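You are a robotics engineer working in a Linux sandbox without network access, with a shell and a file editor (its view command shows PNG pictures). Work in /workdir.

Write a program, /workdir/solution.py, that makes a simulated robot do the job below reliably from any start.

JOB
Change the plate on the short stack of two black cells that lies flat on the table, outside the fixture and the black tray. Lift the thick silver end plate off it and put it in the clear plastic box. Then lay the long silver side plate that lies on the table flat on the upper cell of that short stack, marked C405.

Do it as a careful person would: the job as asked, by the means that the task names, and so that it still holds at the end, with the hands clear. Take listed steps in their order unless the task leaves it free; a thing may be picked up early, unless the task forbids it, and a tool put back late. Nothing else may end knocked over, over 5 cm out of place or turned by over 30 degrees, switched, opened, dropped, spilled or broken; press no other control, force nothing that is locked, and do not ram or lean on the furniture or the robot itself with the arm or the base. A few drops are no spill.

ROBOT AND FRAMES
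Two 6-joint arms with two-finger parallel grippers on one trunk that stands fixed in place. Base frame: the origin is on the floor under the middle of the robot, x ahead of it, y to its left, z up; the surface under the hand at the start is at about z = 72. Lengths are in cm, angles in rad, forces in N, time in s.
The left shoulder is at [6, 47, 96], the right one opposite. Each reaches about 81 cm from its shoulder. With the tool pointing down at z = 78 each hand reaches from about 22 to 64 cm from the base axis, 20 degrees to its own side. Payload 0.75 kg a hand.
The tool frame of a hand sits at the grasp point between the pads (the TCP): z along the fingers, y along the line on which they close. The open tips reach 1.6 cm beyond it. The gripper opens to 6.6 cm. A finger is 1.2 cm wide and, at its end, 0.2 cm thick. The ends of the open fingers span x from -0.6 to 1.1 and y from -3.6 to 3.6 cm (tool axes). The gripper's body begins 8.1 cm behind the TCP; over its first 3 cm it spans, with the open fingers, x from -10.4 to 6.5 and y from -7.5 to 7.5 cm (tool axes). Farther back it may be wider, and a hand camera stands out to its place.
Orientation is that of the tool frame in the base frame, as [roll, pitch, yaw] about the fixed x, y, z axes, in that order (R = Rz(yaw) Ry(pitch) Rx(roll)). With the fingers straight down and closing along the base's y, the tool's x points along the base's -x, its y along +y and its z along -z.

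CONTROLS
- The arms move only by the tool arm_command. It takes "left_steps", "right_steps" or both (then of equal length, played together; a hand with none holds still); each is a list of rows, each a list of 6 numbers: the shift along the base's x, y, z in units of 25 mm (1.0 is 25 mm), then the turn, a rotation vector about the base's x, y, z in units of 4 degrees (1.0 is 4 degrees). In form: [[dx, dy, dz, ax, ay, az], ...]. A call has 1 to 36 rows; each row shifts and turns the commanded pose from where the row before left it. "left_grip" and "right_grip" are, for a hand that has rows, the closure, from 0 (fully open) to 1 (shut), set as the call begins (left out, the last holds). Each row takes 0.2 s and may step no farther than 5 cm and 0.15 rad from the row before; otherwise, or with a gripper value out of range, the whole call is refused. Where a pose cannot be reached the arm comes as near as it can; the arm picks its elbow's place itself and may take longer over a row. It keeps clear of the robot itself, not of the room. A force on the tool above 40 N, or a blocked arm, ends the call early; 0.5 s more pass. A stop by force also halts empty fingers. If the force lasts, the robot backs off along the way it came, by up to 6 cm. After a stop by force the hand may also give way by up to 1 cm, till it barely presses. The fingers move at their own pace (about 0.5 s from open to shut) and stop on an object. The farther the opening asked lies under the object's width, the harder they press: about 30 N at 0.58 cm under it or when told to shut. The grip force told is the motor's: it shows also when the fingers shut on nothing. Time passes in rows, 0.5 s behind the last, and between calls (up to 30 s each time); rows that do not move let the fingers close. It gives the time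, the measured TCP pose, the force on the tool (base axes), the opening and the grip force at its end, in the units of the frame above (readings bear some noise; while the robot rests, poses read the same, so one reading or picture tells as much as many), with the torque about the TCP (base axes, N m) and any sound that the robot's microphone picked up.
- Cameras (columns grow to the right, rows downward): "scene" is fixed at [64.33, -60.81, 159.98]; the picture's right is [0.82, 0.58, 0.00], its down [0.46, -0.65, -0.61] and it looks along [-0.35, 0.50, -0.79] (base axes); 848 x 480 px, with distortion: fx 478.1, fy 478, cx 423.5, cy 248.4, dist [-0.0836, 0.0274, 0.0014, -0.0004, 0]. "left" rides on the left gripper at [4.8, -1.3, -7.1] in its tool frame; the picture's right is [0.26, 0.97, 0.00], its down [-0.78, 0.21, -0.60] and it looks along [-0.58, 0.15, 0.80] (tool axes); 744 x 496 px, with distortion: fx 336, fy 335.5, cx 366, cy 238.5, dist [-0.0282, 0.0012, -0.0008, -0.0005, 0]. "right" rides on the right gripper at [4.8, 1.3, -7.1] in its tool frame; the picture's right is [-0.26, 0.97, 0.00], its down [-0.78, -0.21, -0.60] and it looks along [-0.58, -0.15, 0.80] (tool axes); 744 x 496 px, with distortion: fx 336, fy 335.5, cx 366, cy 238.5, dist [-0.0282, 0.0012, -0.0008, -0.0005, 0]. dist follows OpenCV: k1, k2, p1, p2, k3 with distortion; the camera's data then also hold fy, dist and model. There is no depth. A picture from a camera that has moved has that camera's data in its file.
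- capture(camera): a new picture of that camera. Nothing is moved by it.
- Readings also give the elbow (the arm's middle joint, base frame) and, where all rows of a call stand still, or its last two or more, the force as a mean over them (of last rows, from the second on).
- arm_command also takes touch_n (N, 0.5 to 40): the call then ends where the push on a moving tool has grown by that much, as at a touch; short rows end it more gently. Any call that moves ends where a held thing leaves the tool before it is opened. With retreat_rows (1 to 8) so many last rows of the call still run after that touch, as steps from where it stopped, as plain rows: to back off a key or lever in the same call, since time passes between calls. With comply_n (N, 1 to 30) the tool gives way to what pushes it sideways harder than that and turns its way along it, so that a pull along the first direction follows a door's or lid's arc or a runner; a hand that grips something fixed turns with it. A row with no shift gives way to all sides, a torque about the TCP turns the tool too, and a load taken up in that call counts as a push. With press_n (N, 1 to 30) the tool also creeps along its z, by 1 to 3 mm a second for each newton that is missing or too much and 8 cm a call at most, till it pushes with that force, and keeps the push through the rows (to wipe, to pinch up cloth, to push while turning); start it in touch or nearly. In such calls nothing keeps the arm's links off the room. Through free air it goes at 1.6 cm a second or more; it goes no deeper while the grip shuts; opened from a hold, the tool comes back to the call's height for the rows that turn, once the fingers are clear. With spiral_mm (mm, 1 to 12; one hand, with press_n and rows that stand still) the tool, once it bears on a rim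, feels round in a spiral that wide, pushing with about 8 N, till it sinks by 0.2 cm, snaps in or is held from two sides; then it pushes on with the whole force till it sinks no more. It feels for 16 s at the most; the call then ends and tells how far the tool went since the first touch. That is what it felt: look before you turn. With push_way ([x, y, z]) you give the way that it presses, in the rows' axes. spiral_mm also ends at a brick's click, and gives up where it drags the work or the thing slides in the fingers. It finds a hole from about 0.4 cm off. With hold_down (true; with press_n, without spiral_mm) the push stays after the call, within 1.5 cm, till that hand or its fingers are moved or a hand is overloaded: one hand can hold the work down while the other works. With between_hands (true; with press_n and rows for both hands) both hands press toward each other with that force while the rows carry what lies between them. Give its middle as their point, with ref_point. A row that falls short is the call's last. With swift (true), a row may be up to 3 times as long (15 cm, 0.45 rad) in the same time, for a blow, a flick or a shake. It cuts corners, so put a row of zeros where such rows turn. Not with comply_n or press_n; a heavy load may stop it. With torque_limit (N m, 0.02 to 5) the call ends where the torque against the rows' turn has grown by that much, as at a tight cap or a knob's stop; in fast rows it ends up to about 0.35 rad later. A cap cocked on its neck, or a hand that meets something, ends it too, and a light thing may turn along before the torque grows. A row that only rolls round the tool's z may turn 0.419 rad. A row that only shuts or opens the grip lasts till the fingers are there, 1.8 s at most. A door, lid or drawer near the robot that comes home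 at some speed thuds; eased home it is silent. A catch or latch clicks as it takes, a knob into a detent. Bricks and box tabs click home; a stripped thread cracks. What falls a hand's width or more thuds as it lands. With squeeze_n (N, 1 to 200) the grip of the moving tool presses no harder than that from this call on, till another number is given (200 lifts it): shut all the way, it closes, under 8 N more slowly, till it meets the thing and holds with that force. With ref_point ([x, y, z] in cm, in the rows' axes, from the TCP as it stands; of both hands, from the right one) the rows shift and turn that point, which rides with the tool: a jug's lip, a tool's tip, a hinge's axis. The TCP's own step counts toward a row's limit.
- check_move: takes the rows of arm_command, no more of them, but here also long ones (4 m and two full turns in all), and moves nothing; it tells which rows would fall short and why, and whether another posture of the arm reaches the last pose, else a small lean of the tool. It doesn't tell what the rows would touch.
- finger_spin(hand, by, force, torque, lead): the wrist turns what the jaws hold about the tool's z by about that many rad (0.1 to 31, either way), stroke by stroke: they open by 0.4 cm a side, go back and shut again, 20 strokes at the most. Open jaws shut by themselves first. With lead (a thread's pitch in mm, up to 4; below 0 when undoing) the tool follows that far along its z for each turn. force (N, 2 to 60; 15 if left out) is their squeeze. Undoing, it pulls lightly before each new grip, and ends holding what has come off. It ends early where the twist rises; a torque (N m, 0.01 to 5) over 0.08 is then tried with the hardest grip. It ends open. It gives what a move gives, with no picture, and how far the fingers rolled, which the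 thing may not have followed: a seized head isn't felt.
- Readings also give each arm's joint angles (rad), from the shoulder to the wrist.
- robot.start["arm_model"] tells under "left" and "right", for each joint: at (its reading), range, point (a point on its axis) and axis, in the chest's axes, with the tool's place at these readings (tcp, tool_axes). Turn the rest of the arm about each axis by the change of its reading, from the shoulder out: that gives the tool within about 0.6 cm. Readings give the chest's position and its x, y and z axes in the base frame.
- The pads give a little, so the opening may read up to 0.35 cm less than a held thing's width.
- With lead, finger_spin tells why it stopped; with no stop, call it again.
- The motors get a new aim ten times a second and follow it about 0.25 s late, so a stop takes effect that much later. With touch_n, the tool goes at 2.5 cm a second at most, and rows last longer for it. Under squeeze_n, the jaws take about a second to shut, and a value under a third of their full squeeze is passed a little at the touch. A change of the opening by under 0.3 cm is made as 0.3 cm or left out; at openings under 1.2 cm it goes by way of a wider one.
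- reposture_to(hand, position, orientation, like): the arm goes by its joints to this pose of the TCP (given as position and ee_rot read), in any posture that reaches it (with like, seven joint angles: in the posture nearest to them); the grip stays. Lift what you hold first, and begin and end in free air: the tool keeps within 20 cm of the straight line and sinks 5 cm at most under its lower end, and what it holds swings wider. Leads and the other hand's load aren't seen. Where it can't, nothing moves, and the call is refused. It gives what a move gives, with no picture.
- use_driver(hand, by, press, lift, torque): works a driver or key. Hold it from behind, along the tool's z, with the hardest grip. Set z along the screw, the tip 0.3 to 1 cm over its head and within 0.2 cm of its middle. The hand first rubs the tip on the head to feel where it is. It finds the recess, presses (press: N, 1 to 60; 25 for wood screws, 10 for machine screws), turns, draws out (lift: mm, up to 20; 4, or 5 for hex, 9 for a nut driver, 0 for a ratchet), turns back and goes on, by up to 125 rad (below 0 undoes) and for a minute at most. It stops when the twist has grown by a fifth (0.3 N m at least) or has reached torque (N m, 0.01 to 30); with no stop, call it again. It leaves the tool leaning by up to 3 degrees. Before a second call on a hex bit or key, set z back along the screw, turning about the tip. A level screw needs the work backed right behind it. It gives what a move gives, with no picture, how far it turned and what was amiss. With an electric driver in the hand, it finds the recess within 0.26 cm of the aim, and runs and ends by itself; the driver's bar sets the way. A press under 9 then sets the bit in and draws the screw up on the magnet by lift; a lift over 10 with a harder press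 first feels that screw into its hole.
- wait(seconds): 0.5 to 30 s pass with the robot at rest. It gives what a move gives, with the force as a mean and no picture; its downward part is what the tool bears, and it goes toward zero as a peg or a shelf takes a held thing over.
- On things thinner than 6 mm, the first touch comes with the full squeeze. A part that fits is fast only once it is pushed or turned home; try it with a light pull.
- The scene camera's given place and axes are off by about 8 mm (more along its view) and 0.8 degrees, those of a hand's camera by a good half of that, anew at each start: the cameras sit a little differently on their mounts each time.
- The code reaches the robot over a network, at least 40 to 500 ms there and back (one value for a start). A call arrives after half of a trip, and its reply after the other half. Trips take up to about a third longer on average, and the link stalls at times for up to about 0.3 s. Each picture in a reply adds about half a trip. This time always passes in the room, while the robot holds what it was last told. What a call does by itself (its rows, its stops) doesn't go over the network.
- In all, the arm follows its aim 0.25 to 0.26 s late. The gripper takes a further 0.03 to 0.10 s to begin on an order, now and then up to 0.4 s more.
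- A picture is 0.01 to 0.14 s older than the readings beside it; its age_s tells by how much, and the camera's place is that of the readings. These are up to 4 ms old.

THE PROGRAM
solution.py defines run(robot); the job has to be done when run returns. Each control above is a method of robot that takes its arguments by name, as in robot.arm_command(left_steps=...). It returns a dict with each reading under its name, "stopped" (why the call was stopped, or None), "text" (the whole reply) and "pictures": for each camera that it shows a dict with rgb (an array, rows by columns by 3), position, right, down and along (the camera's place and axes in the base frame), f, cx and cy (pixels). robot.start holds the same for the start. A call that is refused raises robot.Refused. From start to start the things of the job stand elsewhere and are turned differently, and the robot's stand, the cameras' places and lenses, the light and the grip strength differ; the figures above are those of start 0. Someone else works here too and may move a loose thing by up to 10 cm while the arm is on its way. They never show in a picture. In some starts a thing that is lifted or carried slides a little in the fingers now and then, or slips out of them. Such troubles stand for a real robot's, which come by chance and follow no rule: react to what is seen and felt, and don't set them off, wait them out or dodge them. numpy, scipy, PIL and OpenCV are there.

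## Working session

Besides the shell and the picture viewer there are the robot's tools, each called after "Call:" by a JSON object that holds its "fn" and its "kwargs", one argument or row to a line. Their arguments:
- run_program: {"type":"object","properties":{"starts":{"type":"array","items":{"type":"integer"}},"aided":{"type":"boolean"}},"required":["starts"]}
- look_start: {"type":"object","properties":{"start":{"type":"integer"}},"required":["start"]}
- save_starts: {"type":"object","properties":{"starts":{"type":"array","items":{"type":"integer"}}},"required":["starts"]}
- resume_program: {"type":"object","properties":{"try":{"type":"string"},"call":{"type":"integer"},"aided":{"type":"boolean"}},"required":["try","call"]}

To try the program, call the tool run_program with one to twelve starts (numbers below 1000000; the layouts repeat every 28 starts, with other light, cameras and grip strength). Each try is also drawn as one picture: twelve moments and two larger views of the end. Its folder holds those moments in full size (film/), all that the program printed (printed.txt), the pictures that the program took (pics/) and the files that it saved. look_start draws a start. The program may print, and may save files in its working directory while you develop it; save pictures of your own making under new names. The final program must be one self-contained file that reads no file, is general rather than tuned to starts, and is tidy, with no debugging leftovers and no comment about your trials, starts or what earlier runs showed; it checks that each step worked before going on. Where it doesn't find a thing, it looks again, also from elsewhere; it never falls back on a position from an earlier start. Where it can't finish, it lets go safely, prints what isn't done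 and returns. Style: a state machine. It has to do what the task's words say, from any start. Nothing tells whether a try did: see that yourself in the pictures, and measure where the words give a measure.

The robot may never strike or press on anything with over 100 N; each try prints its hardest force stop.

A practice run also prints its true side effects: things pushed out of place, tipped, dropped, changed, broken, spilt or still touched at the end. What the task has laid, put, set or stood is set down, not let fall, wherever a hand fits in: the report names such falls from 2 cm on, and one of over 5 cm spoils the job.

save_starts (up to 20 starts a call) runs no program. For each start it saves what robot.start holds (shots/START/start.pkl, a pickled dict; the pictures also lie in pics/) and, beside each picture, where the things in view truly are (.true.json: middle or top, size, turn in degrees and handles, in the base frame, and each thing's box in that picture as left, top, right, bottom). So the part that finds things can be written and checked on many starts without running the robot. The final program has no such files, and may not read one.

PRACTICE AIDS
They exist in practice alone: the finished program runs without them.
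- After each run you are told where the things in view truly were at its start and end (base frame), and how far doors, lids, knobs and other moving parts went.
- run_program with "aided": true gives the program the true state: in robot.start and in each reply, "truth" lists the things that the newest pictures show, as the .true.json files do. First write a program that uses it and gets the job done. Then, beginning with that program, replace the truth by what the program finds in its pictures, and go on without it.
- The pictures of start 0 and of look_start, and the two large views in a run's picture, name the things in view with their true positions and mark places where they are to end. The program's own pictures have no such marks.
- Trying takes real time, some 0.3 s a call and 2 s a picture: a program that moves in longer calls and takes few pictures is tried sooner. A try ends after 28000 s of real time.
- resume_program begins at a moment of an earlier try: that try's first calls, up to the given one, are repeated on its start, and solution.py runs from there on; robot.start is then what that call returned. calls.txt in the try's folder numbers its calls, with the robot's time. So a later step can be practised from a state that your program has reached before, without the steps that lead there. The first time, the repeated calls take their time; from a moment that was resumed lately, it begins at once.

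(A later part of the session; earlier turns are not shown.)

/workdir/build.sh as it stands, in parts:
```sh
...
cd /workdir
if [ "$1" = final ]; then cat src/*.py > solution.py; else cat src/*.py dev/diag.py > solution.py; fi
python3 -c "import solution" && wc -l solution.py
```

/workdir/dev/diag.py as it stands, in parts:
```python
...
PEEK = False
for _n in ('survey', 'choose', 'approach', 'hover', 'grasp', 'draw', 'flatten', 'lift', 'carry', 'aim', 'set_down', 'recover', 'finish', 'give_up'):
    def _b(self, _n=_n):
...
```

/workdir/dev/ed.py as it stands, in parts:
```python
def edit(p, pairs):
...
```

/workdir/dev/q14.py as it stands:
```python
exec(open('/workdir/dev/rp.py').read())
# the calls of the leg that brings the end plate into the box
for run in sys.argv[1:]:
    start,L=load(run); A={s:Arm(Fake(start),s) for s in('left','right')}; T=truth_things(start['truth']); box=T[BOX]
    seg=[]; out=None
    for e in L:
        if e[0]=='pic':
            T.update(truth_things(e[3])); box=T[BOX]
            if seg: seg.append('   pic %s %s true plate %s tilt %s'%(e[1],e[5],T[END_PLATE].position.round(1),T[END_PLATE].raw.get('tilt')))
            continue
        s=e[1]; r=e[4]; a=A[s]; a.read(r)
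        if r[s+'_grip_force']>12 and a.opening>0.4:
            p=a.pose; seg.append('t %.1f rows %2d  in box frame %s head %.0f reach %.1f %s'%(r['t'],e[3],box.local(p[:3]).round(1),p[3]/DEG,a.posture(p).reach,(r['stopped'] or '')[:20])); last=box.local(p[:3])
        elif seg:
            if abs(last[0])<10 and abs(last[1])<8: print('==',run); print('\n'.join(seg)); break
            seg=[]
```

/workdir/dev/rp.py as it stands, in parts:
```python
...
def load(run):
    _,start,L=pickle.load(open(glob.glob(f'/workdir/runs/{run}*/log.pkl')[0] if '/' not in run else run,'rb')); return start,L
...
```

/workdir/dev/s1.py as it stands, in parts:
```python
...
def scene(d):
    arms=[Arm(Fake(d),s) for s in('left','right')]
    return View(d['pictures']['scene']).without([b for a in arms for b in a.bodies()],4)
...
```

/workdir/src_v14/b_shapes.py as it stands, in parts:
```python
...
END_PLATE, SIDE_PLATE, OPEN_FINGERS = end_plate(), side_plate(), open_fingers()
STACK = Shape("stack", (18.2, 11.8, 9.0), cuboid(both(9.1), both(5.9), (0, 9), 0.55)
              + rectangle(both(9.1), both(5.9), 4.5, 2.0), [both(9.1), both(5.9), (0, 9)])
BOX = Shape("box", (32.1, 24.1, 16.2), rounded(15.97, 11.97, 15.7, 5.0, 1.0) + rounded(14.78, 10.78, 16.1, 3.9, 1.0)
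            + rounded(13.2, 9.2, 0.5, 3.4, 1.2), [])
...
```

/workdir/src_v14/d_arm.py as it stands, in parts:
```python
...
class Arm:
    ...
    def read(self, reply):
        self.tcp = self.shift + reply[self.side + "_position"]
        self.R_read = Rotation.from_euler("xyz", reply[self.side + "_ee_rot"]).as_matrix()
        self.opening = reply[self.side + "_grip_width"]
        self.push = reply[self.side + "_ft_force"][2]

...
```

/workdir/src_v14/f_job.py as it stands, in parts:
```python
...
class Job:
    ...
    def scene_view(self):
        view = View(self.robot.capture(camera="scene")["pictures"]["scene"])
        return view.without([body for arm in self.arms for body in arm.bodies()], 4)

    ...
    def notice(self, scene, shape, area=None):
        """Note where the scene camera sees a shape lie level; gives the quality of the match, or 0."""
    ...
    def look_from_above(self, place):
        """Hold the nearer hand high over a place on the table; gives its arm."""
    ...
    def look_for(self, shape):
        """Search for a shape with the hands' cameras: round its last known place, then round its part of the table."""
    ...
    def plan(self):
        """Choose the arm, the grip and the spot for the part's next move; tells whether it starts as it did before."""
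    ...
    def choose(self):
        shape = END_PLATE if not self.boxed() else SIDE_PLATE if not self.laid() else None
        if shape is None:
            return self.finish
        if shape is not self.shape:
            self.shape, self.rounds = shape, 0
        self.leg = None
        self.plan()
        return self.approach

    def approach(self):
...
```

Call:
{"fn": "run_program", "kwargs": {
  "starts": [168,172,175],
  "aided": true
}}

```text
start 168: the program ran to its end; ended at 254 s after 85 calls; force stops 0; side effects: none; picture: runs/057_start168/film.png
truly, at the start (base frame, cm): end plate middle [54.7, -8.0, 82.0], turned -90.0 degrees; reject box middle [38.0, -30.0, 80.1], turned 0.0 degrees; side plate middle [34.0, 21.1, 72.8], turned 88.0 degrees; battery cell middle [53.0, -7.8, 78.7], turned 0.0 degrees; battery cell middle [53.0, -7.8, 74.2], turned 0.0 degrees
truly, at the end (base frame, cm): end plate middle [37.8, -29.7, 73.4], turned -178.0 degrees; reject box middle [38.0, -30.0, 80.1], turned 0.0 degrees; side plate middle [34.0, 21.1, 72.8], turned 88.0 degrees; battery cell middle [53.0, -7.8, 78.7], turned 0.0 degrees
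truly, parts that move: tall yellow clamp slides from 0 (shut) to 20 (open) mm: 0 at the start, 0 to 0 on the way, 0 at the end; short yellow clamp slides from 0 (shut) to 20 (open) mm: 0 at the start, 0 to 0 on the way, 0 at the end; near black pusher slides from 0 (shut) to 20 (open) mm: 0 at the start, 0 to 0 on the way, 0 at the end; red stop button slides from 0 (shut) to 8 (open) mm: 0 at the start, 0 to 0 on the way, 0 at the end
e.
Setback: there is no safe way to move the side plate.
Setback: there is no safe way to move the side plate.
Setback: there is no safe way to move the side plate.
Setback: there is no safe way to move the side plate.
Setback: there is no safe way to move the side plate.
Setback: there is no safe way to move the side plate.
Setback: there is no safe way to move the side plate.
Setback: there is no safe way to move the side plate.
Setback: there is no safe way to move the side plate.
Setback: there is no safe way to move the side plate.
Setback: there is no safe way to move the side plate.
Setback: there is no safe way to move the side plate.
Not done: the side plate isn't laid on the stack.
calls 85 pics 29 t 189.8 cpu 146 legs 2

start 172: the program ran to its end; ended at 245 s after 102 calls; force stops 1, the hardest at 40 N; side effects: none; picture: runs/057_start172/film.png
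truly, at the start (base frame, cm): end plate middle [54.8, -3.0, 82.0], turned -90.0 degrees; reject box middle [38.0, -25.0, 80.1], turned 0.0 degrees; side plate middle [54.1, 15.3, 72.8], turned 3.0 degrees; battery cell middle [53.0, -2.8, 78.7], turned 0.0 degrees; battery cell middle [53.0, -2.8, 74.2], turned 0.0 degrees
truly, at the end (base frame, cm): end plate middle [38.5, -24.4, 73.4], turned -178.0 degrees; reject box middle [38.0, -25.0, 80.1], turned 0.0 degrees; side plate middle [53.7, -3.8, 81.8], turned -9.0 degrees; battery cell middle [53.0, -2.8, 78.7], turned 0.0 degrees
truly, parts that move: blue reset button slides from 0 (shut) to 4 (open) mm: -0 at the start, -0 to -0 on the way, -0 at the end; console power switch turns from 0 (shut) to 90 (open) degrees: 90 at the start, 90 to 90 on the way, 90 at the end; red stop button slides from 0 (shut) to 8 (open) mm: 0 at the start, 0 to 0 on the way, 0 at the end; rear clamp switch turns from 0 (shut) to 90 (open) degrees: 0 at the start, 0 to 0 on the way, 0 at the end; front clamp switch turns from 0 (shut) to 90 (open) degrees: 0 at the start, 0 to 0 on the way, 0 at the end; tall yellow clamp slides from 0 (shut) to 20 (open) mm: 0 at the start, 0 to 0 on the way, 0 at the end; short yellow clamp slides from 0 (shut) to 20 (open) mm: 0 at the start, 0 to 0 on the way, 0 at the end; near black pusher slides from 0 (shut) to 20 (open) mm: 0 at the start, 0 to 0 on the way, 0 at the end
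   STOP 48 stopped in row 15 (right hand): the force on the tool passed its limit at 40 N (the readin
calls 102 pics 19 t 244.7 cpu 79 legs 3

start 175: the program ran to its end; ended at 338 s after 130 calls; force stops 0; side effects: none; picture: runs/057_start175/film.png
truly, at the start (base frame, cm): end plate middle [54.8, -8.0, 82.0], turned -90.0 degrees; reject box middle [38.0, -30.0, 80.1], turned 0.0 degrees; side plate middle [37.3, 14.3, 72.8], turned 127.0 degrees; battery cell middle [53.0, -7.8, 78.7], turned 0.0 degrees; battery cell middle [53.0, -7.8, 74.2], turned 0.0 degrees
truly, at the end (base frame, cm): end plate middle [40.3, -31.8, 73.4], turned 179.0 degrees; reject box middle [38.0, -30.0, 80.1], turned 0.0 degrees; side plate middle [52.7, -8.2, 81.8], turned -17.0 degrees; battery cell middle [53.0, -7.8, 78.7], turned 0.0 degrees
truly, parts that move: red stop button slides from 0 (shut) to 8 (open) mm: 0 at the start, 0 to 0 on the way, 0 at the end; console power switch turns from 0 (shut) to 90 (open) degrees: 90 at the start, 90 to 90 on the way, 90 at the end; rear clamp switch turns from 0 (shut) to 90 (open) degrees: 0 at the start, 0 to 0 on the way, 0 at the end; front clamp switch turns from 0 (shut) to 90 (open) degrees: 0 at the start, 0 to 0 on the way, 0 at the end; side clamp switch turns from 0 (shut) to 90 (open) degrees: 0 at the start, 0 to 0 on the way, 0 at the end; blue reset button slides from 0 (shut) to 4 (open) mm: -0 at the start, -0 to -0 on the way, -0 at the end; tall yellow clamp slides from 0 (shut) to 20 (open) mm: 0 at the start, 0 to 0 on the way, 0 at the end; short yellow clamp slides from 0 (shut) to 20 (open) mm: 0 at the start, 0 to 0 on the way, 0 at the end
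Setback: the side plate isn't under the hand.
calls 130 pics 25 t 338.2 cpu 121 legs 3
```

View /workdir/runs/056_start168/film.png

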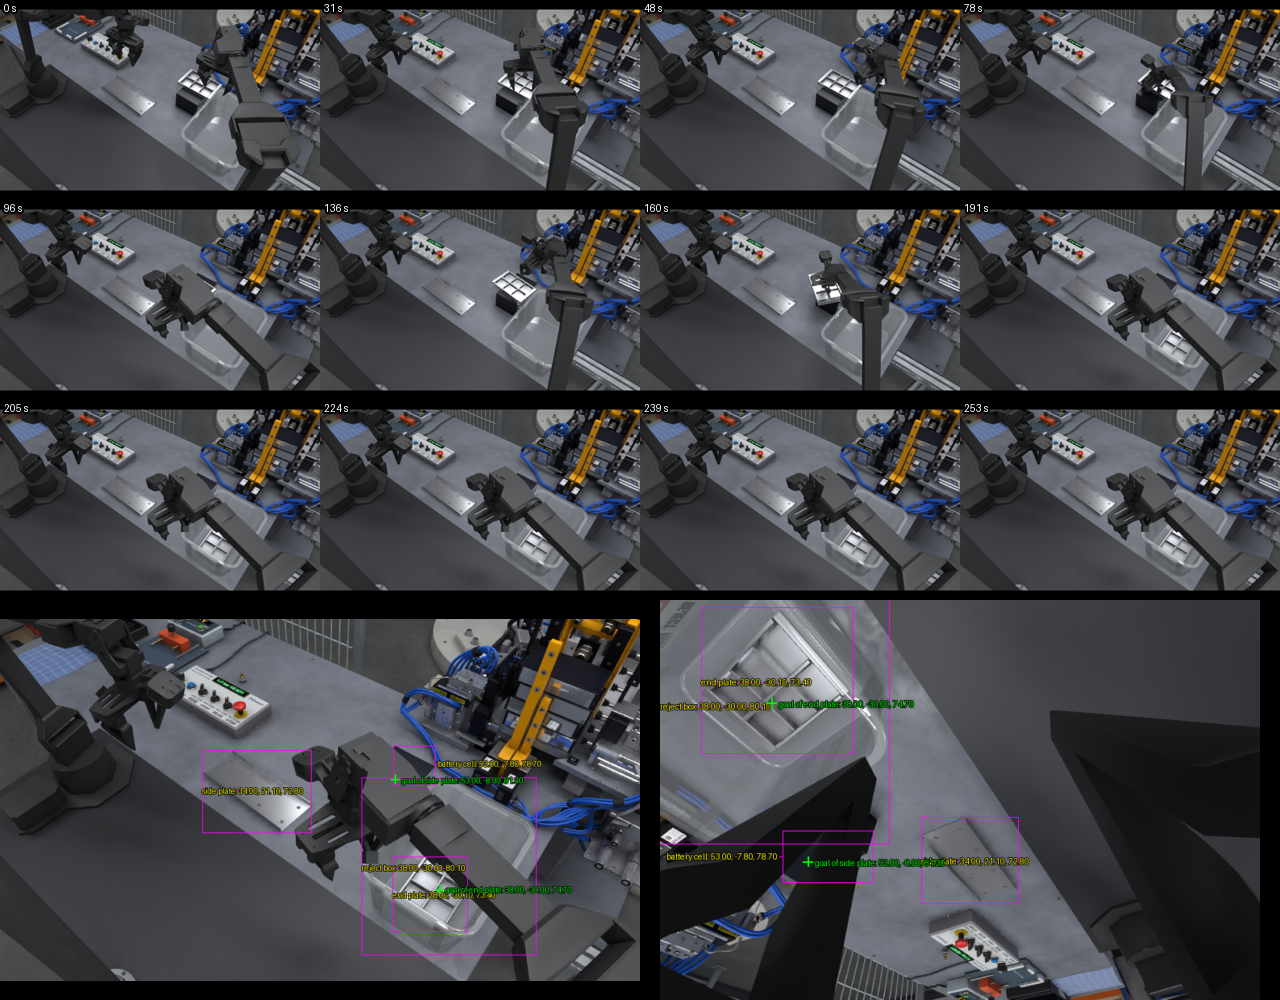

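```bash
cd /workdir; head -75 runs/057_start168/diag.txt; cat runs/057_start168/pics/000_scene.json | head -c 600
```

```text
[survey] call 0 t 0
    #1 end plate NONE q0.25
    mount q0.82 [-0.15 -0.09 -0.13]
    #2 end plate q0.59 s0.92 err [ 0.1 -0.6 -0.2] -1
    shift [0.  0.  0.2] twist [ 0.7 -0.2  0.1] 
    #2 end plate NONE q0.18
    #2 stack NONE q0.22
    mount q0.82 [-0.15 -0.09 -0.1 ]
    #3 stack q0.60 s0.78 err [-2.4 -2.4 -1.2] 89
    shift [0.  0.  1.4] twist [ 0.9 -1.4  0.2] 
    #3 stack NONE q0.00
    #3 box NONE q0.55
    mount q0.80 [-0.12 -0.07 -0.1 ]
    #4 box q0.61 s0.54 err [-0.2  0.4  1.9] -1
    shift [ 0.   0.  -0.5] twist [-0.2 -1.5 -0.1] 
    #4 box q0.55 s0.42 err [0.5 0.8 1. ] 1
    #4 side plate q0.52 s0.88 err [1.1 0.7 0. ] 0
[choose] call 14 t 38
    plan right c5.1 draw grip [6.  5.6] pick [49.4 -2.4 81.5] [89. 40. -0.] place [47.5  1.4 81.5] [79. 40.  0.] reach [53.6 53.1]
[approach] call 14 t 38
    #5 box q0.57 s0.49 err [ 2.   1.4 -1.8] 0
    #5 end plate q0.57 s0.90 err [ 1.7  1.2 -0.8] 0
    mount q0.73 [-0.04 -0.06 -0.  ]
    #6 end plate q0.48 s0.87 err [-0.1 -0.4 -0.7] -1
    shift [1.3 1.2 0.2] twist [ 0.4  0.6 -1.2] 
[hover] call 18 t 47
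    mount q0.82 [-0.1  -0.23 -0.05]
    #7 end plate q0.50 s0.40 err [1.4 0.8 0.4] 0
    shift [ 1.   1.2 -0.1] twist [ 0.7  0.6 -1.7] 
[grasp] call 21 t 65
    lowered: off [0.2 0.1 0. ] [ 0.3  0.5 -0.7]
    shut 0.57
    #8 box q0.62 s0.50 err [ 1.2  1.  -0.4] 0
    #8 end plate NONE q0.24
[draw] call 31 t 78
[survey] call 35 t 89
    #9 end plate NONE q0.21
    #9 end plate NONE q0.24
    mount q0.77 [-0.18 -0.09 -0.08]
    #10 end plate q0.57 s0.99 err [ 0.5  1.3 -0.2] 0
    shift [1.  1.2 0.1] twist [ 0.4 -0.2 -1.8] 
    #10 end plate NONE q0.22
    #10 stack NONE q0.00
    #10 box q0.53 s0.40 err [0.5 0.7 1. ] 1
    #10 side plate q0.53 s0.98 err [ 1.3  0.8 -0.2] -0
[choose] call 41 t 103
    plan right c1.2 carry grip [0.5 0. ] pick [51.5 -4.9 81.5] [81. 30.  0.] place [ 39.6 -29.1  72.9] [ 1. 30.  0.] reach [53.4 28.4]
[approach] call 41 t 103
    #11 box q0.60 s0.44 err [ 2.3  1.6 -2.4] -0
    #11 end plate q0.59 s0.92 err [ 1.4  1.  -0.4] 0
    mount q0.77 [-0.09 -0.11 -0.06]
    #12 end plate q0.53 s0.95 err [0.7 0.8 0.1] 1
    shift [ 1.3  1.2 -0. ] twist [ 0.9 -0.1 -1.6] 
[hover] call 45 t 122
    mount q0.81 [-0.13 -0.2  -0.05]
    #13 end plate q0.55 s0.50 err [1.3 0.9 0.1] -0
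    shift [ 1.1  1.1 -0.1] twist [ 0.7 -0.1 -1.9] 
[grasp] call 48 t 141
    lowered: off [0.1 0.1 0.1] [-0.1  0.6 -0.1]
    shut 0.57
    #14 box q0.61 s0.50 err [ 1.3  1.  -0.5] 0
    #14 end plate q0.59 s0.54 err [ 1.2  0.9 -0.2] 1
    route ['[ 39.5 -29.1  75.5] [ 0. 30.  0.]'] 3 from [48.4 -3.4 83.1] [51. 30.  0.] R 49.8
[lift] call 56 t 153
[carry] call 58 t 162
[aim] call 60 t 168
    load q0.26 err [1.  0.8 0.8] 0 true tilt 6
    #15 box q0.52 s0.51 err [ 1.1  0.9 -0.2] 1
    route ['[ 39.5 -29.1  75.5] [ 1. 30.  0.]'] 2 from [ 39.5 -28.6  98.3] [ 1. 33. -1.] R 34.8
[set_down] call 61 t 168
    lowered: off [0.2 0.3 0. ] [0.6 0.7 0. ]
[survey] call 69 t 183
    #16 end plate q0.50 s0.46 err [ 2.   1.2 -1.2] 0
    #16 stack NONE q0.00
    #16 box q0.45 s0.40 err [0.7 0.8 0.9] 0
{"position": [-16.26, -41.88, 159.57], "right": [0.6335, -0.7737, 0.0], "down": [-0.5891, -0.4823, -0.6483], "along": [0.5016, 0.4107, -0.7614], "f": 613.6, "cx": 423.5, "cy": 248.4, "fy": 613.5, "dist": [-0.0836, 0.0274, 0.0014, -0.0004, 0], "model": "radial", "age_s": 0.108}
```

```bash
cd /workdir; sed -n 1,200p runs/057_start175/diag.txt | cut -c1-170; python3 dev/q14.py 057_start172 2>&1 | tail -30
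```

```text
[survey] call 0 t 0
    mount q0.83 [ 0.26  0.01 -0.04]
    #2 end plate q0.56 s1.00 err [-0.8  1.3  0.3] -0
    #2 stack q0.62 s0.75 err [-0.6  1.2  0.4] 0
    #2 box q0.50 s0.94 err [-0.4  2.3  1.2] -0
    #2 side plate q0.57 s1.00 err [-0.6  1.4  0.9] 1
[choose] call 8 t 17
    plan right c2.4 carry grip [0.5 0. ] pick [54.  -6.5 81.5] [85. 30.  0.] place [ 37.8 -29.1  72.9] [-0. 30.  0.] reach [56.3 28.5]
[approach] call 8 t 17
    #3 box q0.50 s0.72 err [-0.5  2.3  1.2] -0
    #3 end plate q0.57 s1.00 err [-0.7  1.7  0.7] -0
    mount q0.76 [ 0.05 -0.05 -0.22]
    #4 end plate q0.51 s0.88 err [-1.7  0.5 -0.6] 6
    shift [-0.1  0.9  0.6] twist [-2.5 -3.5  7.1] 
[hover] call 14 t 32
    mount q0.81 [ 0.12 -0.1  -0.15]
    #5 end plate q0.52 s0.52 err [-0.6  0.9 -0.2] 1
    shift [-0.3  1.   0.8] twist [ 0.1 -4.1  6.6] 
[grasp] call 17 t 50
    lowered: off [0.2 0.2 0. ] [-0.   0.8 -0.4]
    shut 0.59
    #6 box q0.52 s0.61 err [-0.9  1.1  0.3] -1
    #6 end plate q0.57 s0.54 err [-0.7  1.8  0.9] -0
    route ['[ 39.7 -29.3  75.4] [-1. 35.  0.]'] 3 from [48.6 -4.1 83. ] [45. 35.  0.] R 49.7
[lift] call 27 t 65
[carry] call 29 t 76
[aim] call 31 t 82
    shift [-0.8  1.9  0.8] twist [ 0.1 -4.1  6.6] 
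    load q0.45 err [-0.3  2.1  2.8] -1 true tilt 4
    #7 box q0.49 s0.80 err [-0.5  1.6  0.7] 0
    route ['[ 40.  -29.1  75.4] [-0. 35.  0.]'] 2 from [ 35.6 -27.6  98.8] [ 0. 38. -1.] R 33.0
[set_down] call 32 t 82
    lowered: off [1.  0.5 1.5] [-0.4  2.   0.9]
[survey] call 41 t 97
    #8 end plate NONE q0.25
    #8 end plate NONE q0.27
    mount q0.79 [ 0.16  0.02 -0.22]
    #9 end plate q0.55 s1.00 err [-0.8  0.5  0.4] -2
    shift [-0.8  1.9  0.5] twist [-3.3 -0.2  5.8] 
    #9 end plate NONE q0.25
    #9 stack q0.65 s1.00 err [-0.7  1.   0. ] 0
    #9 box q0.46 s0.77 err [-0.4  2.4  1.3] 0
    #9 side plate q0.55 s1.00 err [-0.7  1.4  0.9] 1
[choose] call 47 t 111
    plan left c3.9 carry grip [-0.4  5.3] pick [32.5 11.5 72.2] [-52.  -0.   0.] place [38.  11.5 72.2] [-135.    0.    0.] reach [45.2 47.9]
[approach] call 47 t 111
    #10 box q0.47 s0.66 err [-0.5  1.7  0.8] 0
    #10 side plate q0.58 s1.00 err [-0.7  1.4  0.9] 0
    mount q0.83 [ 0.24  0.02 -0.13]
    #11 side plate q0.52 s1.00 err [-0.9 -1.4  0.6] -3
    shift [-0.7  1.7 -0.6] twist [ 0.1  3.2 -3.8] 
[hover] call 53 t 136
    mount q0.84 [ 0.3   0.05 -0.09]
    #12 side plate q0.62 s0.50 err [-1.2  0.8 -0.4] 0
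    shift [-0.3  1.6 -0.2] twist [-0.1  4.3 -4. ] 
[grasp] call 56 t 153
    lowered: off [ 0.3 -0.2  0.1] [0.1 0.7 0.2]
    shut 0.15
    #13 box q0.47 s0.74 err [-0.4  2.8  1.5] 0
    #13 side plate q0.55 s0.88 err [-0.7  1.4  1. ] 0
    route ['[38.  11.5 75. ] [-135.    0.    0.]'] 4 from [32.6 11.  74.3] [-53.   0.   0.] R 45.7
[lift] call 65 t 166
[carry] call 67 t 173
[aim] call 70 t 180
    shift [-0.9  1.8 -0.2] twist [-0.1  4.3 -4. ] 
    load q0.65 err [-1.   1.   2.6] -1 true tilt 7
    #14 stack q0.65 s1.00 err [-0.7  1.   0.1] 0
    route ['[38.  11.5 75. ] [-134.    0.    0.]'] 2 from [33.1 15.4 79.9] [-135.    2.    1.] R 43.7
[set_down] call 71 t 180
    lowered: off [ 0.2 -0.2  0.2] [0.1 0.  0.5]
[survey] call 81 t 194
    #15 end plate NONE q0.25
    #15 stack q0.65 s1.00 err [-0.7  1.   0.1] 0
    #15 box q0.46 s0.77 err [-0.4  2.5  1.3] 0
    #15 side plate q0.52 s1.00 err [-1.   0.8 -0. ] 1
[choose] call 84 t 201
    plan right c0.7 carry grip [0.4 5.3] pick [38.1 12.3 72.2] [46. 40.  0.] place [52.2 -1.7 81.2] [ 5. 40.  0.] reach [54.4 55. ]
[approach] call 84 t 201
    #16 box q0.44 s0.44 err [-0.5  1.   0.3] 1
    #16 side plate q0.55 s1.00 err [-1.   0.7 -0.2] 1
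    mount q0.79 [ 0.18 -0.01 -0.24]
    #17 side plate q0.62 s1.00 err [-0.7  1.9  0.7] 1
    shift [-1.1  0.8 -0.2] twist [-2.8 -2.2  5.8] 
[hover] call 88 t 211
    mount q0.83 [ 0.16  0.01 -0.15]
    #18 side plate q0.56 s0.56 err [-1.8  1.7 -0.4] 3
    shift [-1.1  0.8  0.2] twist [-2.5  0.2  5.4] 
Setback: the side plate isn't under the hand.
[recover] call 91 t 229
[survey] call 91 t 229
    #19 end plate NONE q0.25
    #19 stack q0.66 s1.00 err [-0.7  1.   0. ] 0
    #19 box q0.46 s0.77 err [-0.4  2.3  1.2] 0
    #19 side plate q0.55 s1.00 err [-1.   0.8  0. ] 1
[choose] call 95 t 241
    plan left c3.0 carry grip [-1.6  5.3] pick [35.7 17.9 72.2] [46. 45. -0.] place [51.6 -1.  81.2] [-15.  45.   0.] reach [47.2 55.5]
[approach] call 95 t 241
    #20 box q0.43 s0.46 err [-0.5  1.   0.3] 1
    #20 side plate q0.57 s1.00 err [-1.   0.8  0. ] 1
    mount q0.80 [ 0.25  0.01 -0.16]
    #21 side plate q0.66 s0.79 err [-1.5  0.8  0.1] 1
    shift [-0.4  1.8 -0.3] twist [-4.1  0.3 -3.4] 
[hover] call 99 t 253
    mount q0.82 [ 0.2   0.02 -0.05]
    #22 side plate q0.63 s0.42 err [-1.3  0.7 -0.9] 1
    shift [-0.1  1.9  0.6] twist [-2.7 -2.2 -3.9] 
[grasp] call 102 t 272
    lowered: off [ 0.1 -0.1  0.2] [ 1.4  0.1 -1.2]
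    shut 0.15
    #23 box q0.47 s0.77 err [-0.4  2.6  1.4] 0
    #23 side plate q0.62 s0.65 err [-1.   0.8  0.1] -0
    route ['[50.2 -0.9 84.9] [-10.  45.   0.]'] 3 from [35.2 16.9 75.9] [46. 45.  0.] R 45.7
[lift] call 111 t 285
[carry] call 113 t 291
[aim] call 116 t 306
    shift [-0.5  2.6  0.6] twist [-2.7 -2.2 -3.9] 
    load q0.49 err [-0.5  1.5  4.2] 5 true tilt 10
    #24 stack q0.59 s0.62 err [-0.7  0.9  0.1] 1
    route ['[50.6 -0.9 84.9] [-17.  45.   0.]'] 2 from [49.6 -0.5 86.9] [-7. 43. -4.] R 56.2
[set_down] call 117 t 306
    lowered: off [ 0.5 -0.4  1.2] [ 0.1  1.5 -0.5]
[survey] call 127 t 326
    #25 end plate NONE q0.25
    #25 stack NONE q0.58
    #25 box q0.47 s0.74 err [-0.4  2.5  1.3] 0
    #25 side plate q0.52 s1.00 err [-0.6  1.   0.2] 0
[choose] call 130 t 338
[finish] call 130 t 338
The end plate is in the box and the side plate lies on the stack.
== 057_start172
t 114.0 rows  4  in box frame [11.8 24.2  9.9] head 64 reach 54.1 
   pic scene grasp true plate [49.5 -1.  81. ] tilt 0
t 118.7 rows  7  in box frame [11.3 23.6  9.9] head 64 reach 54.4 
t 122.3 rows 15  in box frame [ 6.7 24.2  9.8] head 48 reach 51.0 stopped in row 15 (r
t 123.5 rows  3  in box frame [ 6.5 23.8 10.1] head 48 reach 51.4 
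t 124.8 rows  3  in box frame [ 6.4 25.1 10.5] head 44 reach 50.6 
t 127.9 rows 12  in box frame [ 1.4 28.5 22.8] head 44 reach 53.2 
t 132.2 rows 18  in box frame [ 0.5  0.4 26.5] head -7 reach 37.1 
   pic scene aim true plate [ 38.9 -25.   95.1] tilt 11
t 137.0 rows 12  in box frame [-0.5 -0.8  5.5] head -7 reach 28.7 
t 138.2 rows  3  in box frame [-0.9 -0.5  3.5] head -5 reach 29.8 
t 139.1 rows  1  in box frame [-0.5 -0.1  3.7] head -5 reach 30.0 
t 140.2 rows  2  in box frame [-0.4  0.1  3.1] head -5 reach 30.0 
t 141.1 rows  1  in box frame [-0.6 -0.1  2.4] head -5 reach 30.1 
t 142.1 rows  1  in box frame [-0.5 -0.2  1.8] head -5 reach 30.1 
t 142.9 rows  1  in box frame [-0.2  0.1  1.8] head -5 reach 30.3 
```

```bash
cd /workdir; python3 - <<'E'
exec(open('/workdir/dev/ed.py').read())
edit('src/f_job.py',[('''            self.shape, self.rounds = shape, 0
        self.leg = None
        self.plan()
        return self.approach
''','''            self.shape, self.leg, self.rounds = shape, None, 0
            if shape is SIDE_PLATE:
                return self.measure
        self.leg = None
        self.plan()
        return self.approach

    def measure(self):
        """Find the stack anew, now that it is bare; as a parked arm may hide it, each is moved aside in turn."""
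        for aside in (None, BOX, SIDE_PLATE):
            if aside:
                with contextlib.suppress(NoWay):
                    self.look_from_above(self.things[aside].position[:2])
            if self.notice(self.scene_view(), STACK):
                return self.choose
        self.look_for(STACK)
        return self.choose
''')])
edit('dev/diag.py',[("('survey', 'choose', ","('survey', 'measure', 'choose', ")])
E
./build.sh; python3 - <<'E'
import glob,json,re,os
rows={}
for d in sorted(glob.glob('/workdir/runs/0[3-5]*_start*')):
    f=d+'/pics/000_scene.json'
    if not os.path.exists(f): continue
    p=json.load(open(f))['position']; s=int(d.split('start')[1])
    t=open(d+'/diag.txt').read() if os.path.exists(d+'/diag.txt') else None
    if p[0]<15: rows[s]=(d[-12:],[round(x) for x in p],None if t is None else (len(re.findall('stack NONE',t)),len(re.findall('stack q',t))))
for s in sorted(rows): print(rows[s])
E
```

```text
1639 solution.py
('/033_start53', [15, 76, 142], (2, 4))
('057_start168', [-16, -42, 160], (17, 1))
```

Call:
{"fn": "run_program", "kwargs": {
  "starts": [168,166],
  "aided": true
}}

```text
start 168: the program ran to its end; ended at 400 s after 154 calls; force stops 0; side effects: none; picture: runs/058_start168/film.png
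truly, at the start (base frame, cm): end plate middle [54.7, -8.0, 82.0], turned -90.0 degrees; reject box middle [38.0, -30.0, 80.1], turned 0.0 degrees; side plate middle [34.0, 21.1, 72.8], turned 88.0 degrees; battery cell middle [53.0, -7.8, 78.7], turned 0.0 degrees; battery cell middle [53.0, -7.8, 74.2], turned 0.0 degrees
truly, at the end (base frame, cm): end plate middle [37.8, -30.1, 73.4], turned -178.0 degrees; reject box middle [38.0, -30.0, 80.1], turned 0.0 degrees; side plate middle [52.2, -7.8, 81.8], turned 167.0 degrees; battery cell middle [53.0, -7.8, 78.7], turned 0.0 degrees
truly, parts that move: tall yellow clamp slides from 0 (shut) to 20 (open) mm: 0 at the start, 0 to 0 on the way, 0 at the end; short yellow clamp slides from 0 (shut) to 20 (open) mm: 0 at the start, 0 to 0 on the way, 0 at the end; near black pusher slides from 0 (shut) to 20 (open) mm: 0 at the start, 0 to 0 on the way, 0 at the end; red stop button slides from 0 (shut) to 8 (open) mm: 0 at the start, 0 to 0 on the way, 0 at the end; rear clamp switch turns from 0 (shut) to 90 (open) degrees: 0 at the start, 0 to 0 on the way, 0 at the end; front clamp switch turns from 0 (shut) to 90 (open) degrees: 0 at the start, 0 to 0 on the way, 0 at the end; side clamp switch turns from 0 (shut) to 90 (open) degrees: 0 at the start, 0 to 0 on the way, 0 at the end
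Setback: the fingers missed the side plate.
Setback: the side plate met something on the way down.
calls 154 pics 31 t 399.9 cpu 149 legs 4

start 166: the program ran to its end; ended at 197 s after 78 calls; force stops 0; side effects: none; picture: runs/058_start166/film.png
truly, at the start (base frame, cm): end plate middle [54.8, -8.0, 82.0], turned -90.0 degrees; reject box middle [38.0, -30.0, 80.1], turned 0.0 degrees; side plate middle [45.5, 13.3, 72.8], turned 13.0 degrees; battery cell middle [53.0, -7.8, 78.7], turned 0.0 degrees; battery cell middle [53.0, -7.8, 74.2], turned 0.0 degrees
truly, at the end (base frame, cm): end plate middle [38.2, -29.7, 73.4], turned -179.0 degrees; reject box middle [38.0, -30.0, 80.1], turned 0.0 degrees; side plate middle [53.3, -7.4, 81.8], turned -13.0 degrees; battery cell middle [53.0, -7.8, 78.7], turned 0.0 degrees
truly, parts that move: tall yellow clamp slides from 0 (shut) to 20 (open) mm: 0 at the start, 0 to 0 on the way, 0 at the end; short yellow clamp slides from 0 (shut) to 20 (open) mm: 0 at the start, 0 to 0 on the way, 0 at the end; near black pusher slides from 0 (shut) to 20 (open) mm: 0 at the start, 0 to 0 on the way, 0 at the end; red stop button slides from 0 (shut) to 8 (open) mm: 0 at the start, 0 to 0 on the way, 0 at the end; rear clamp switch turns from 0 (shut) to 90 (open) degrees: 0 at the start, 0 to 0 on the way, 0 at the end; front clamp switch turns from 0 (shut) to 90 (open) degrees: 0 at the start, 0 to 0 on the way, 0 at the end; side clamp switch turns from 0 (shut) to 90 (open) degrees: 0 at the start, 0 to 0 on the way, 0 at the end

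calls 78 pics 14 t 196.7 cpu 56 legs 2
```

```bash
cd /workdir; for s in 168 166; do sed -n '/\[measure\]/,$p' runs/058_start$s/diag.txt | cut -c1-170; done; python3 - <<'E'
import glob,json,os,math,collections
P={}
for f in glob.glob('/workdir/runs/*_start*/pics/000_scene.json')+glob.glob('/workdir/shots/*/pics/*scene.json'):
    s=f.split('/')[3].split('start')[-1]; j=json.load(open(f)); P[int(s)]=j['position']
h=collections.defaultdict(list)
for s,p in P.items(): h[round(math.degrees(math.atan2(p[1],p[0]-45))/20)*20].append(s)
print(len(P))
for k in sorted(h): print(k,len(h[k]),sorted(h[k])[:14],[round(x) for x in P[h[k][0]]])
E
```

```text
[measure] call 72 t 188
    #17 stack NONE q0.00
    #18 stack q0.72 s0.96 err [ 1.8  1.1 -0.7] 1
[choose] call 76 t 196
    plan left c3.1 carry grip [-2.6  5.3] pick [29.8 19.4 72.2] [88. 45.  0.] place [52.  -1.  81.2] [-9. 45.  0.] reach [48.8 55.5]
[approach] call 76 t 196
    #19 box q0.52 s0.40 err [0.7 0.8 0.9] 1
    #19 side plate q0.51 s0.99 err [ 1.3  0.9 -0.2] -0
    mount q0.76 [ 0.23  0.27 -0.65]
    #20 side plate q0.62 s1.00 err [0.1 0.2 0.5] 0
    shift [ 0.9  0.5 -0.5] twist [-0.5  1.6  0.4] 
[hover] call 82 t 213
    mount q0.72 [ 0.09  0.26 -0.55]
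    #21 side plate q0.57 s0.40 err [1.6 0.2 0.1] -1
    shift [ 0.5  0.9 -0.5] twist [-1.8  1.8  0.8] 
[grasp] call 85 t 228
    lowered: off [0.  0.1 0.1] [ 0.1  0.3 -0.1]
    shut 0.0
Setback: the fingers missed the side plate.
[recover] call 94 t 243
[survey] call 97 t 249
    #22 end plate q0.48 s0.46 err [ 2.2  1.3 -1.5] 1
    #22 stack NONE q0.00
    #22 box q0.51 s0.40 err [0.6 0.8 0.9] 1
    #22 side plate q0.54 s0.88 err [ 1.4  0.8 -0.2] 0
[choose] call 101 t 260
    plan left c2.7 carry grip [ 2.6 -5.3] pick [36.2 18.7 72.2] [-93.  45.   0.] place [52.5 -1.  81.2] [-9. 45.  0.] reach [35.  55.5]
[approach] call 101 t 260
    #23 box q0.52 s0.40 err [0.6 0.8 0.9] 1
    #23 side plate q0.54 s0.88 err [ 1.5  1.  -0.4] 0
    mount q0.73 [ 0.13  0.3  -0.6 ]
    #24 side plate q0.71 s0.81 err [ 0.8  1.4 -0.4] -0
    shift [ 0.9  0.2 -0.2] twist [-0.4 -2.2  0.4] 
[hover] call 105 t 270
    mount q0.77 [ 0.13  0.26 -0.5 ]
    #25 side plate q0.55 s0.40 err [ 0.4 -0.5 -0.4] -2
    shift [1.6 1.6 0.3] twist [-3.6  1.1  0.3] 
    mount q0.70 [ 0.09  0.28 -0.54]
    #26 side plate q0.57 s0.40 err [1.1 1.1 0.3] 0
    shift [ 1.8  1.2 -0. ] twist [-2.9  0.9 -0.3] 
[grasp] call 112 t 293
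    lowered: off [ 0.3 -0.3  0.3] [0.1 0.9 0.5]
    shut 0.16
    #27 box q0.52 s0.40 err [0.7 0.8 0.9] 1
    #27 side plate q0.51 s0.63 err [ 1.4  0.9 -0.5] 0
    route ['[53.5 -1.2 84.7] [-9. 45.  0.]'] 3 from [36.5 17.3 75.4] [-93.  45.   0.] R 34.8
[lift] call 121 t 307
[carry] call 123 t 313
[aim] call 126 t 325
    shift [ 0.9  1.2 -0. ] twist [-2.9  0.9 -0.3] 
    load q0.38 err [1.2 1.1 1.9] 0 true tilt 4
    #28 stack NONE q-0.00
    route ['[53.  -1.2 84.7] [-10.  45.   0.]'] 2 from [52.9 -1.3 85.7] [-13.  45.   5.] R 56.7
[set_down] call 127 t 325
    lowered: off [-0.1 -0.1  2.4] [ 0.5  0.2 -1. ]
Setback: the side plate met something on the way down.
[recover] call 135 t 341
[aim] call 135 t 341
    load q0.36 err [1.5 1.2 1.9] 2 true tilt 5
    #29 stack NONE q-0.00
    route ['[53.  -1.2 84.7] [-10.  45.   0.]'] 2 from [52.5 -0.6 87. ] [-11.  43.   2.] R 56.1
[set_down] call 136 t 341
    lowered: off [ 0.1 -0.   0.5] [ 0.1  0.3 -0.2]
[survey] call 145 t 360
    #30 end plate q0.47 s0.47 err [ 2.   1.3 -1.4] 0
    #30 stack NONE q0.00
    #30 box q0.51 s0.40 err [0.6 0.8 0.9] 1
    #30 side plate NONE q0.29
    #30 side plate NONE q0.44
    mount q0.79 [-0.15 -0.07 -0.14]
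    #31 side plate q0.69 s0.74 err [0.8 1.  0.1] 1
    shift [ 1.1  1.1 -0.2] twist [ 1.8 -0.5 -1.6] 
    #31 side plate NONE q0.29
[choose] call 152 t 384
[finish] call 152 t 384
The end plate is in the box and the side plate lies on the stack.
[measure] call 41 t 102
    #8 stack q0.69 s1.00 err [-0.6 -0.4 -0. ] -0
[choose] call 42 t 102
    plan left c2.9 carry grip [-2.6  5.3] pick [41.  17.4 72.2] [13. 45.  0.] place [50.7 -2.2 81.2] [-10.  45.   0.] reach [39.7 55.7]
[approach] call 42 t 102
    #9 box q0.53 s1.00 err [-0.5 -0.1  1.3] -0
    #9 side plate q0.71 s0.87 err [-0.8 -0.4 -0. ] 0
    mount q0.77 [ 0.55  0.33 -0.35]
    #10 side plate q0.71 s1.00 err [-0.2 -0.3  0.4] 1
    shift [-0.6 -0.1 -0.4] twist [-1.7  1.3  0.6] 
[hover] call 46 t 114
    mount q0.85 [ 0.47  0.27 -0.32]
    #11 side plate q0.59 s0.40 err [-1.1 -0.9 -0.7] -0
    shift [-0.2  0.4  0.3] twist [-2.5  0.1  0.6] 
[grasp] call 51 t 135
    lowered: off [ 0.2 -0.3  0.2] [ 0.3  0.4 -1. ]
    shut 0.15
    #12 box q0.53 s1.00 err [-0.5 -0.1  1.3] -0
    #12 side plate q0.70 s0.78 err [-0.8 -0.4  0.2] -0
    route ['[50.7 -2.2 84.8] [-10.  45.   0.]'] 3 from [41.3 17.1 75.9] [13. 45.  0.] R 39.2
[lift] call 60 t 150
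[carry] call 62 t 156
[aim] call 64 t 165
    shift [-0.5  0.5  0.3] twist [-2.5  0.1  0.6] 
    load q0.73 err [-0.7 -0.3  1. ] 0 true tilt 3
    #13 stack NONE q0.35
    route ['[51.2 -2.1 84.8] [-12.  45.   0.]'] 2 from [50.5 -2.3 86.5] [-8. 45. -3.] R 55.5
[set_down] call 65 t 165
    lowered: off [ 0.1 -0.1  0.5] [ 0.   0.3 -0.1]
[survey] call 74 t 184
    #14 end plate q0.54 s1.00 err [-0.9 -0.6 -0.3] -0
    #14 stack NONE q0.42
    #14 box q0.54 s1.00 err [-0.5 -0.1  1.2] -0
    #14 side plate q0.74 s1.00 err [-0.7 -0.4  0. ] 0
[choose] call 78 t 197
[finish] call 78 t 197
The end plate is in the box and the side plate lies on the stack.
176
-180 2 [70, 81] [42, 0, 222]
-140 6 [16, 28, 35, 67, 91, 168] [-16, -42, 160]
-100 8 [3, 22, 52, 78, 121, 143, 147, 157] [39, -53, 163]
-80 18 [0, 7, 13, 36, 45, 47, 54, 68, 92, 94, 106, 108, 125, 129] [64, -64, 158]
-60 20 [6, 8, 24, 30, 33, 37, 48, 50, 65, 66, 69, 83, 85, 96] [66, -55, 161]
-40 4 [75, 79, 135, 148] [52, -4, 185]
-20 5 [4, 59, 123, 134, 152] [69, -5, 181]
0 6 [12, 72, 76, 105, 111, 166] [63, 0, 177]
20 6 [20, 31, 41, 51, 55, 137] [72, 13, 219]
40 10 [23, 26, 49, 62, 74, 107, 116, 118, 127, 171] [59, 13, 183]
60 32 [2, 5, 15, 19, 25, 29, 39, 60, 61, 64, 80, 86, 89, 90] [66, 39, 165]
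80 34 [9, 10, 11, 14, 17, 21, 32, 40, 42, 44, 46, 57, 58, 63] [62, 88, 173]
100 14 [1, 18, 34, 43, 56, 73, 82, 87, 100, 119, 133, 153, 158, 165] [30, 77, 147]
120 3 [53, 120, 139] [33, 33, 180]
140 2 [27, 38] [27, 12, 180]
160 5 [95, 113, 126, 141, 170] [40, 3, 188]
180 1 [77] [36, 1, 187]
```

```bash
cd /workdir; python3 - <<'E'
exec(open('/workdir/dev/ed.py').read())
edit('src/f_job.py',[('''        if shape is not self.shape:
            self.shape, self.leg, self.rounds = shape, None, 0
            if shape is SIDE_PLATE:
                return self.measure
        self.leg = None
''','''        self.leg = None
        if shape is not self.shape:
            self.shape, self.rounds = shape, 0
            if shape is SIDE_PLATE:
                return self.measure
''')])
E
cp -r src src_v15; ./build.sh final; awk 'length>120' solution.py | wc -l; cp solution.py dev/solution_059.py; sed -n '/def choose/,/def approach/p' solution.py
```

```text
1557 solution.py
0
    def choose(self):
        shape = END_PLATE if not self.boxed() else SIDE_PLATE if not self.laid() else None
        if shape is None:
            return self.finish
        self.leg = None
        if shape is not self.shape:
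            self.shape, self.rounds = shape, 0
            if shape is SIDE_PLATE:
                return self.measure
        self.plan()
        return self.approach

    def measure(self):
        """Find the stack anew, now that it is bare; as a parked arm may hide it, each is moved aside in turn."""
        for aside in (None, BOX, SIDE_PLATE):
            if aside:
                with contextlib.suppress(NoWay):
                    self.look_from_above(self.things[aside].position[:2])
            if self.notice(self.scene_view(), STACK):
                return self.choose
        self.look_for(STACK)
        return self.choose

    def approach(self):
```

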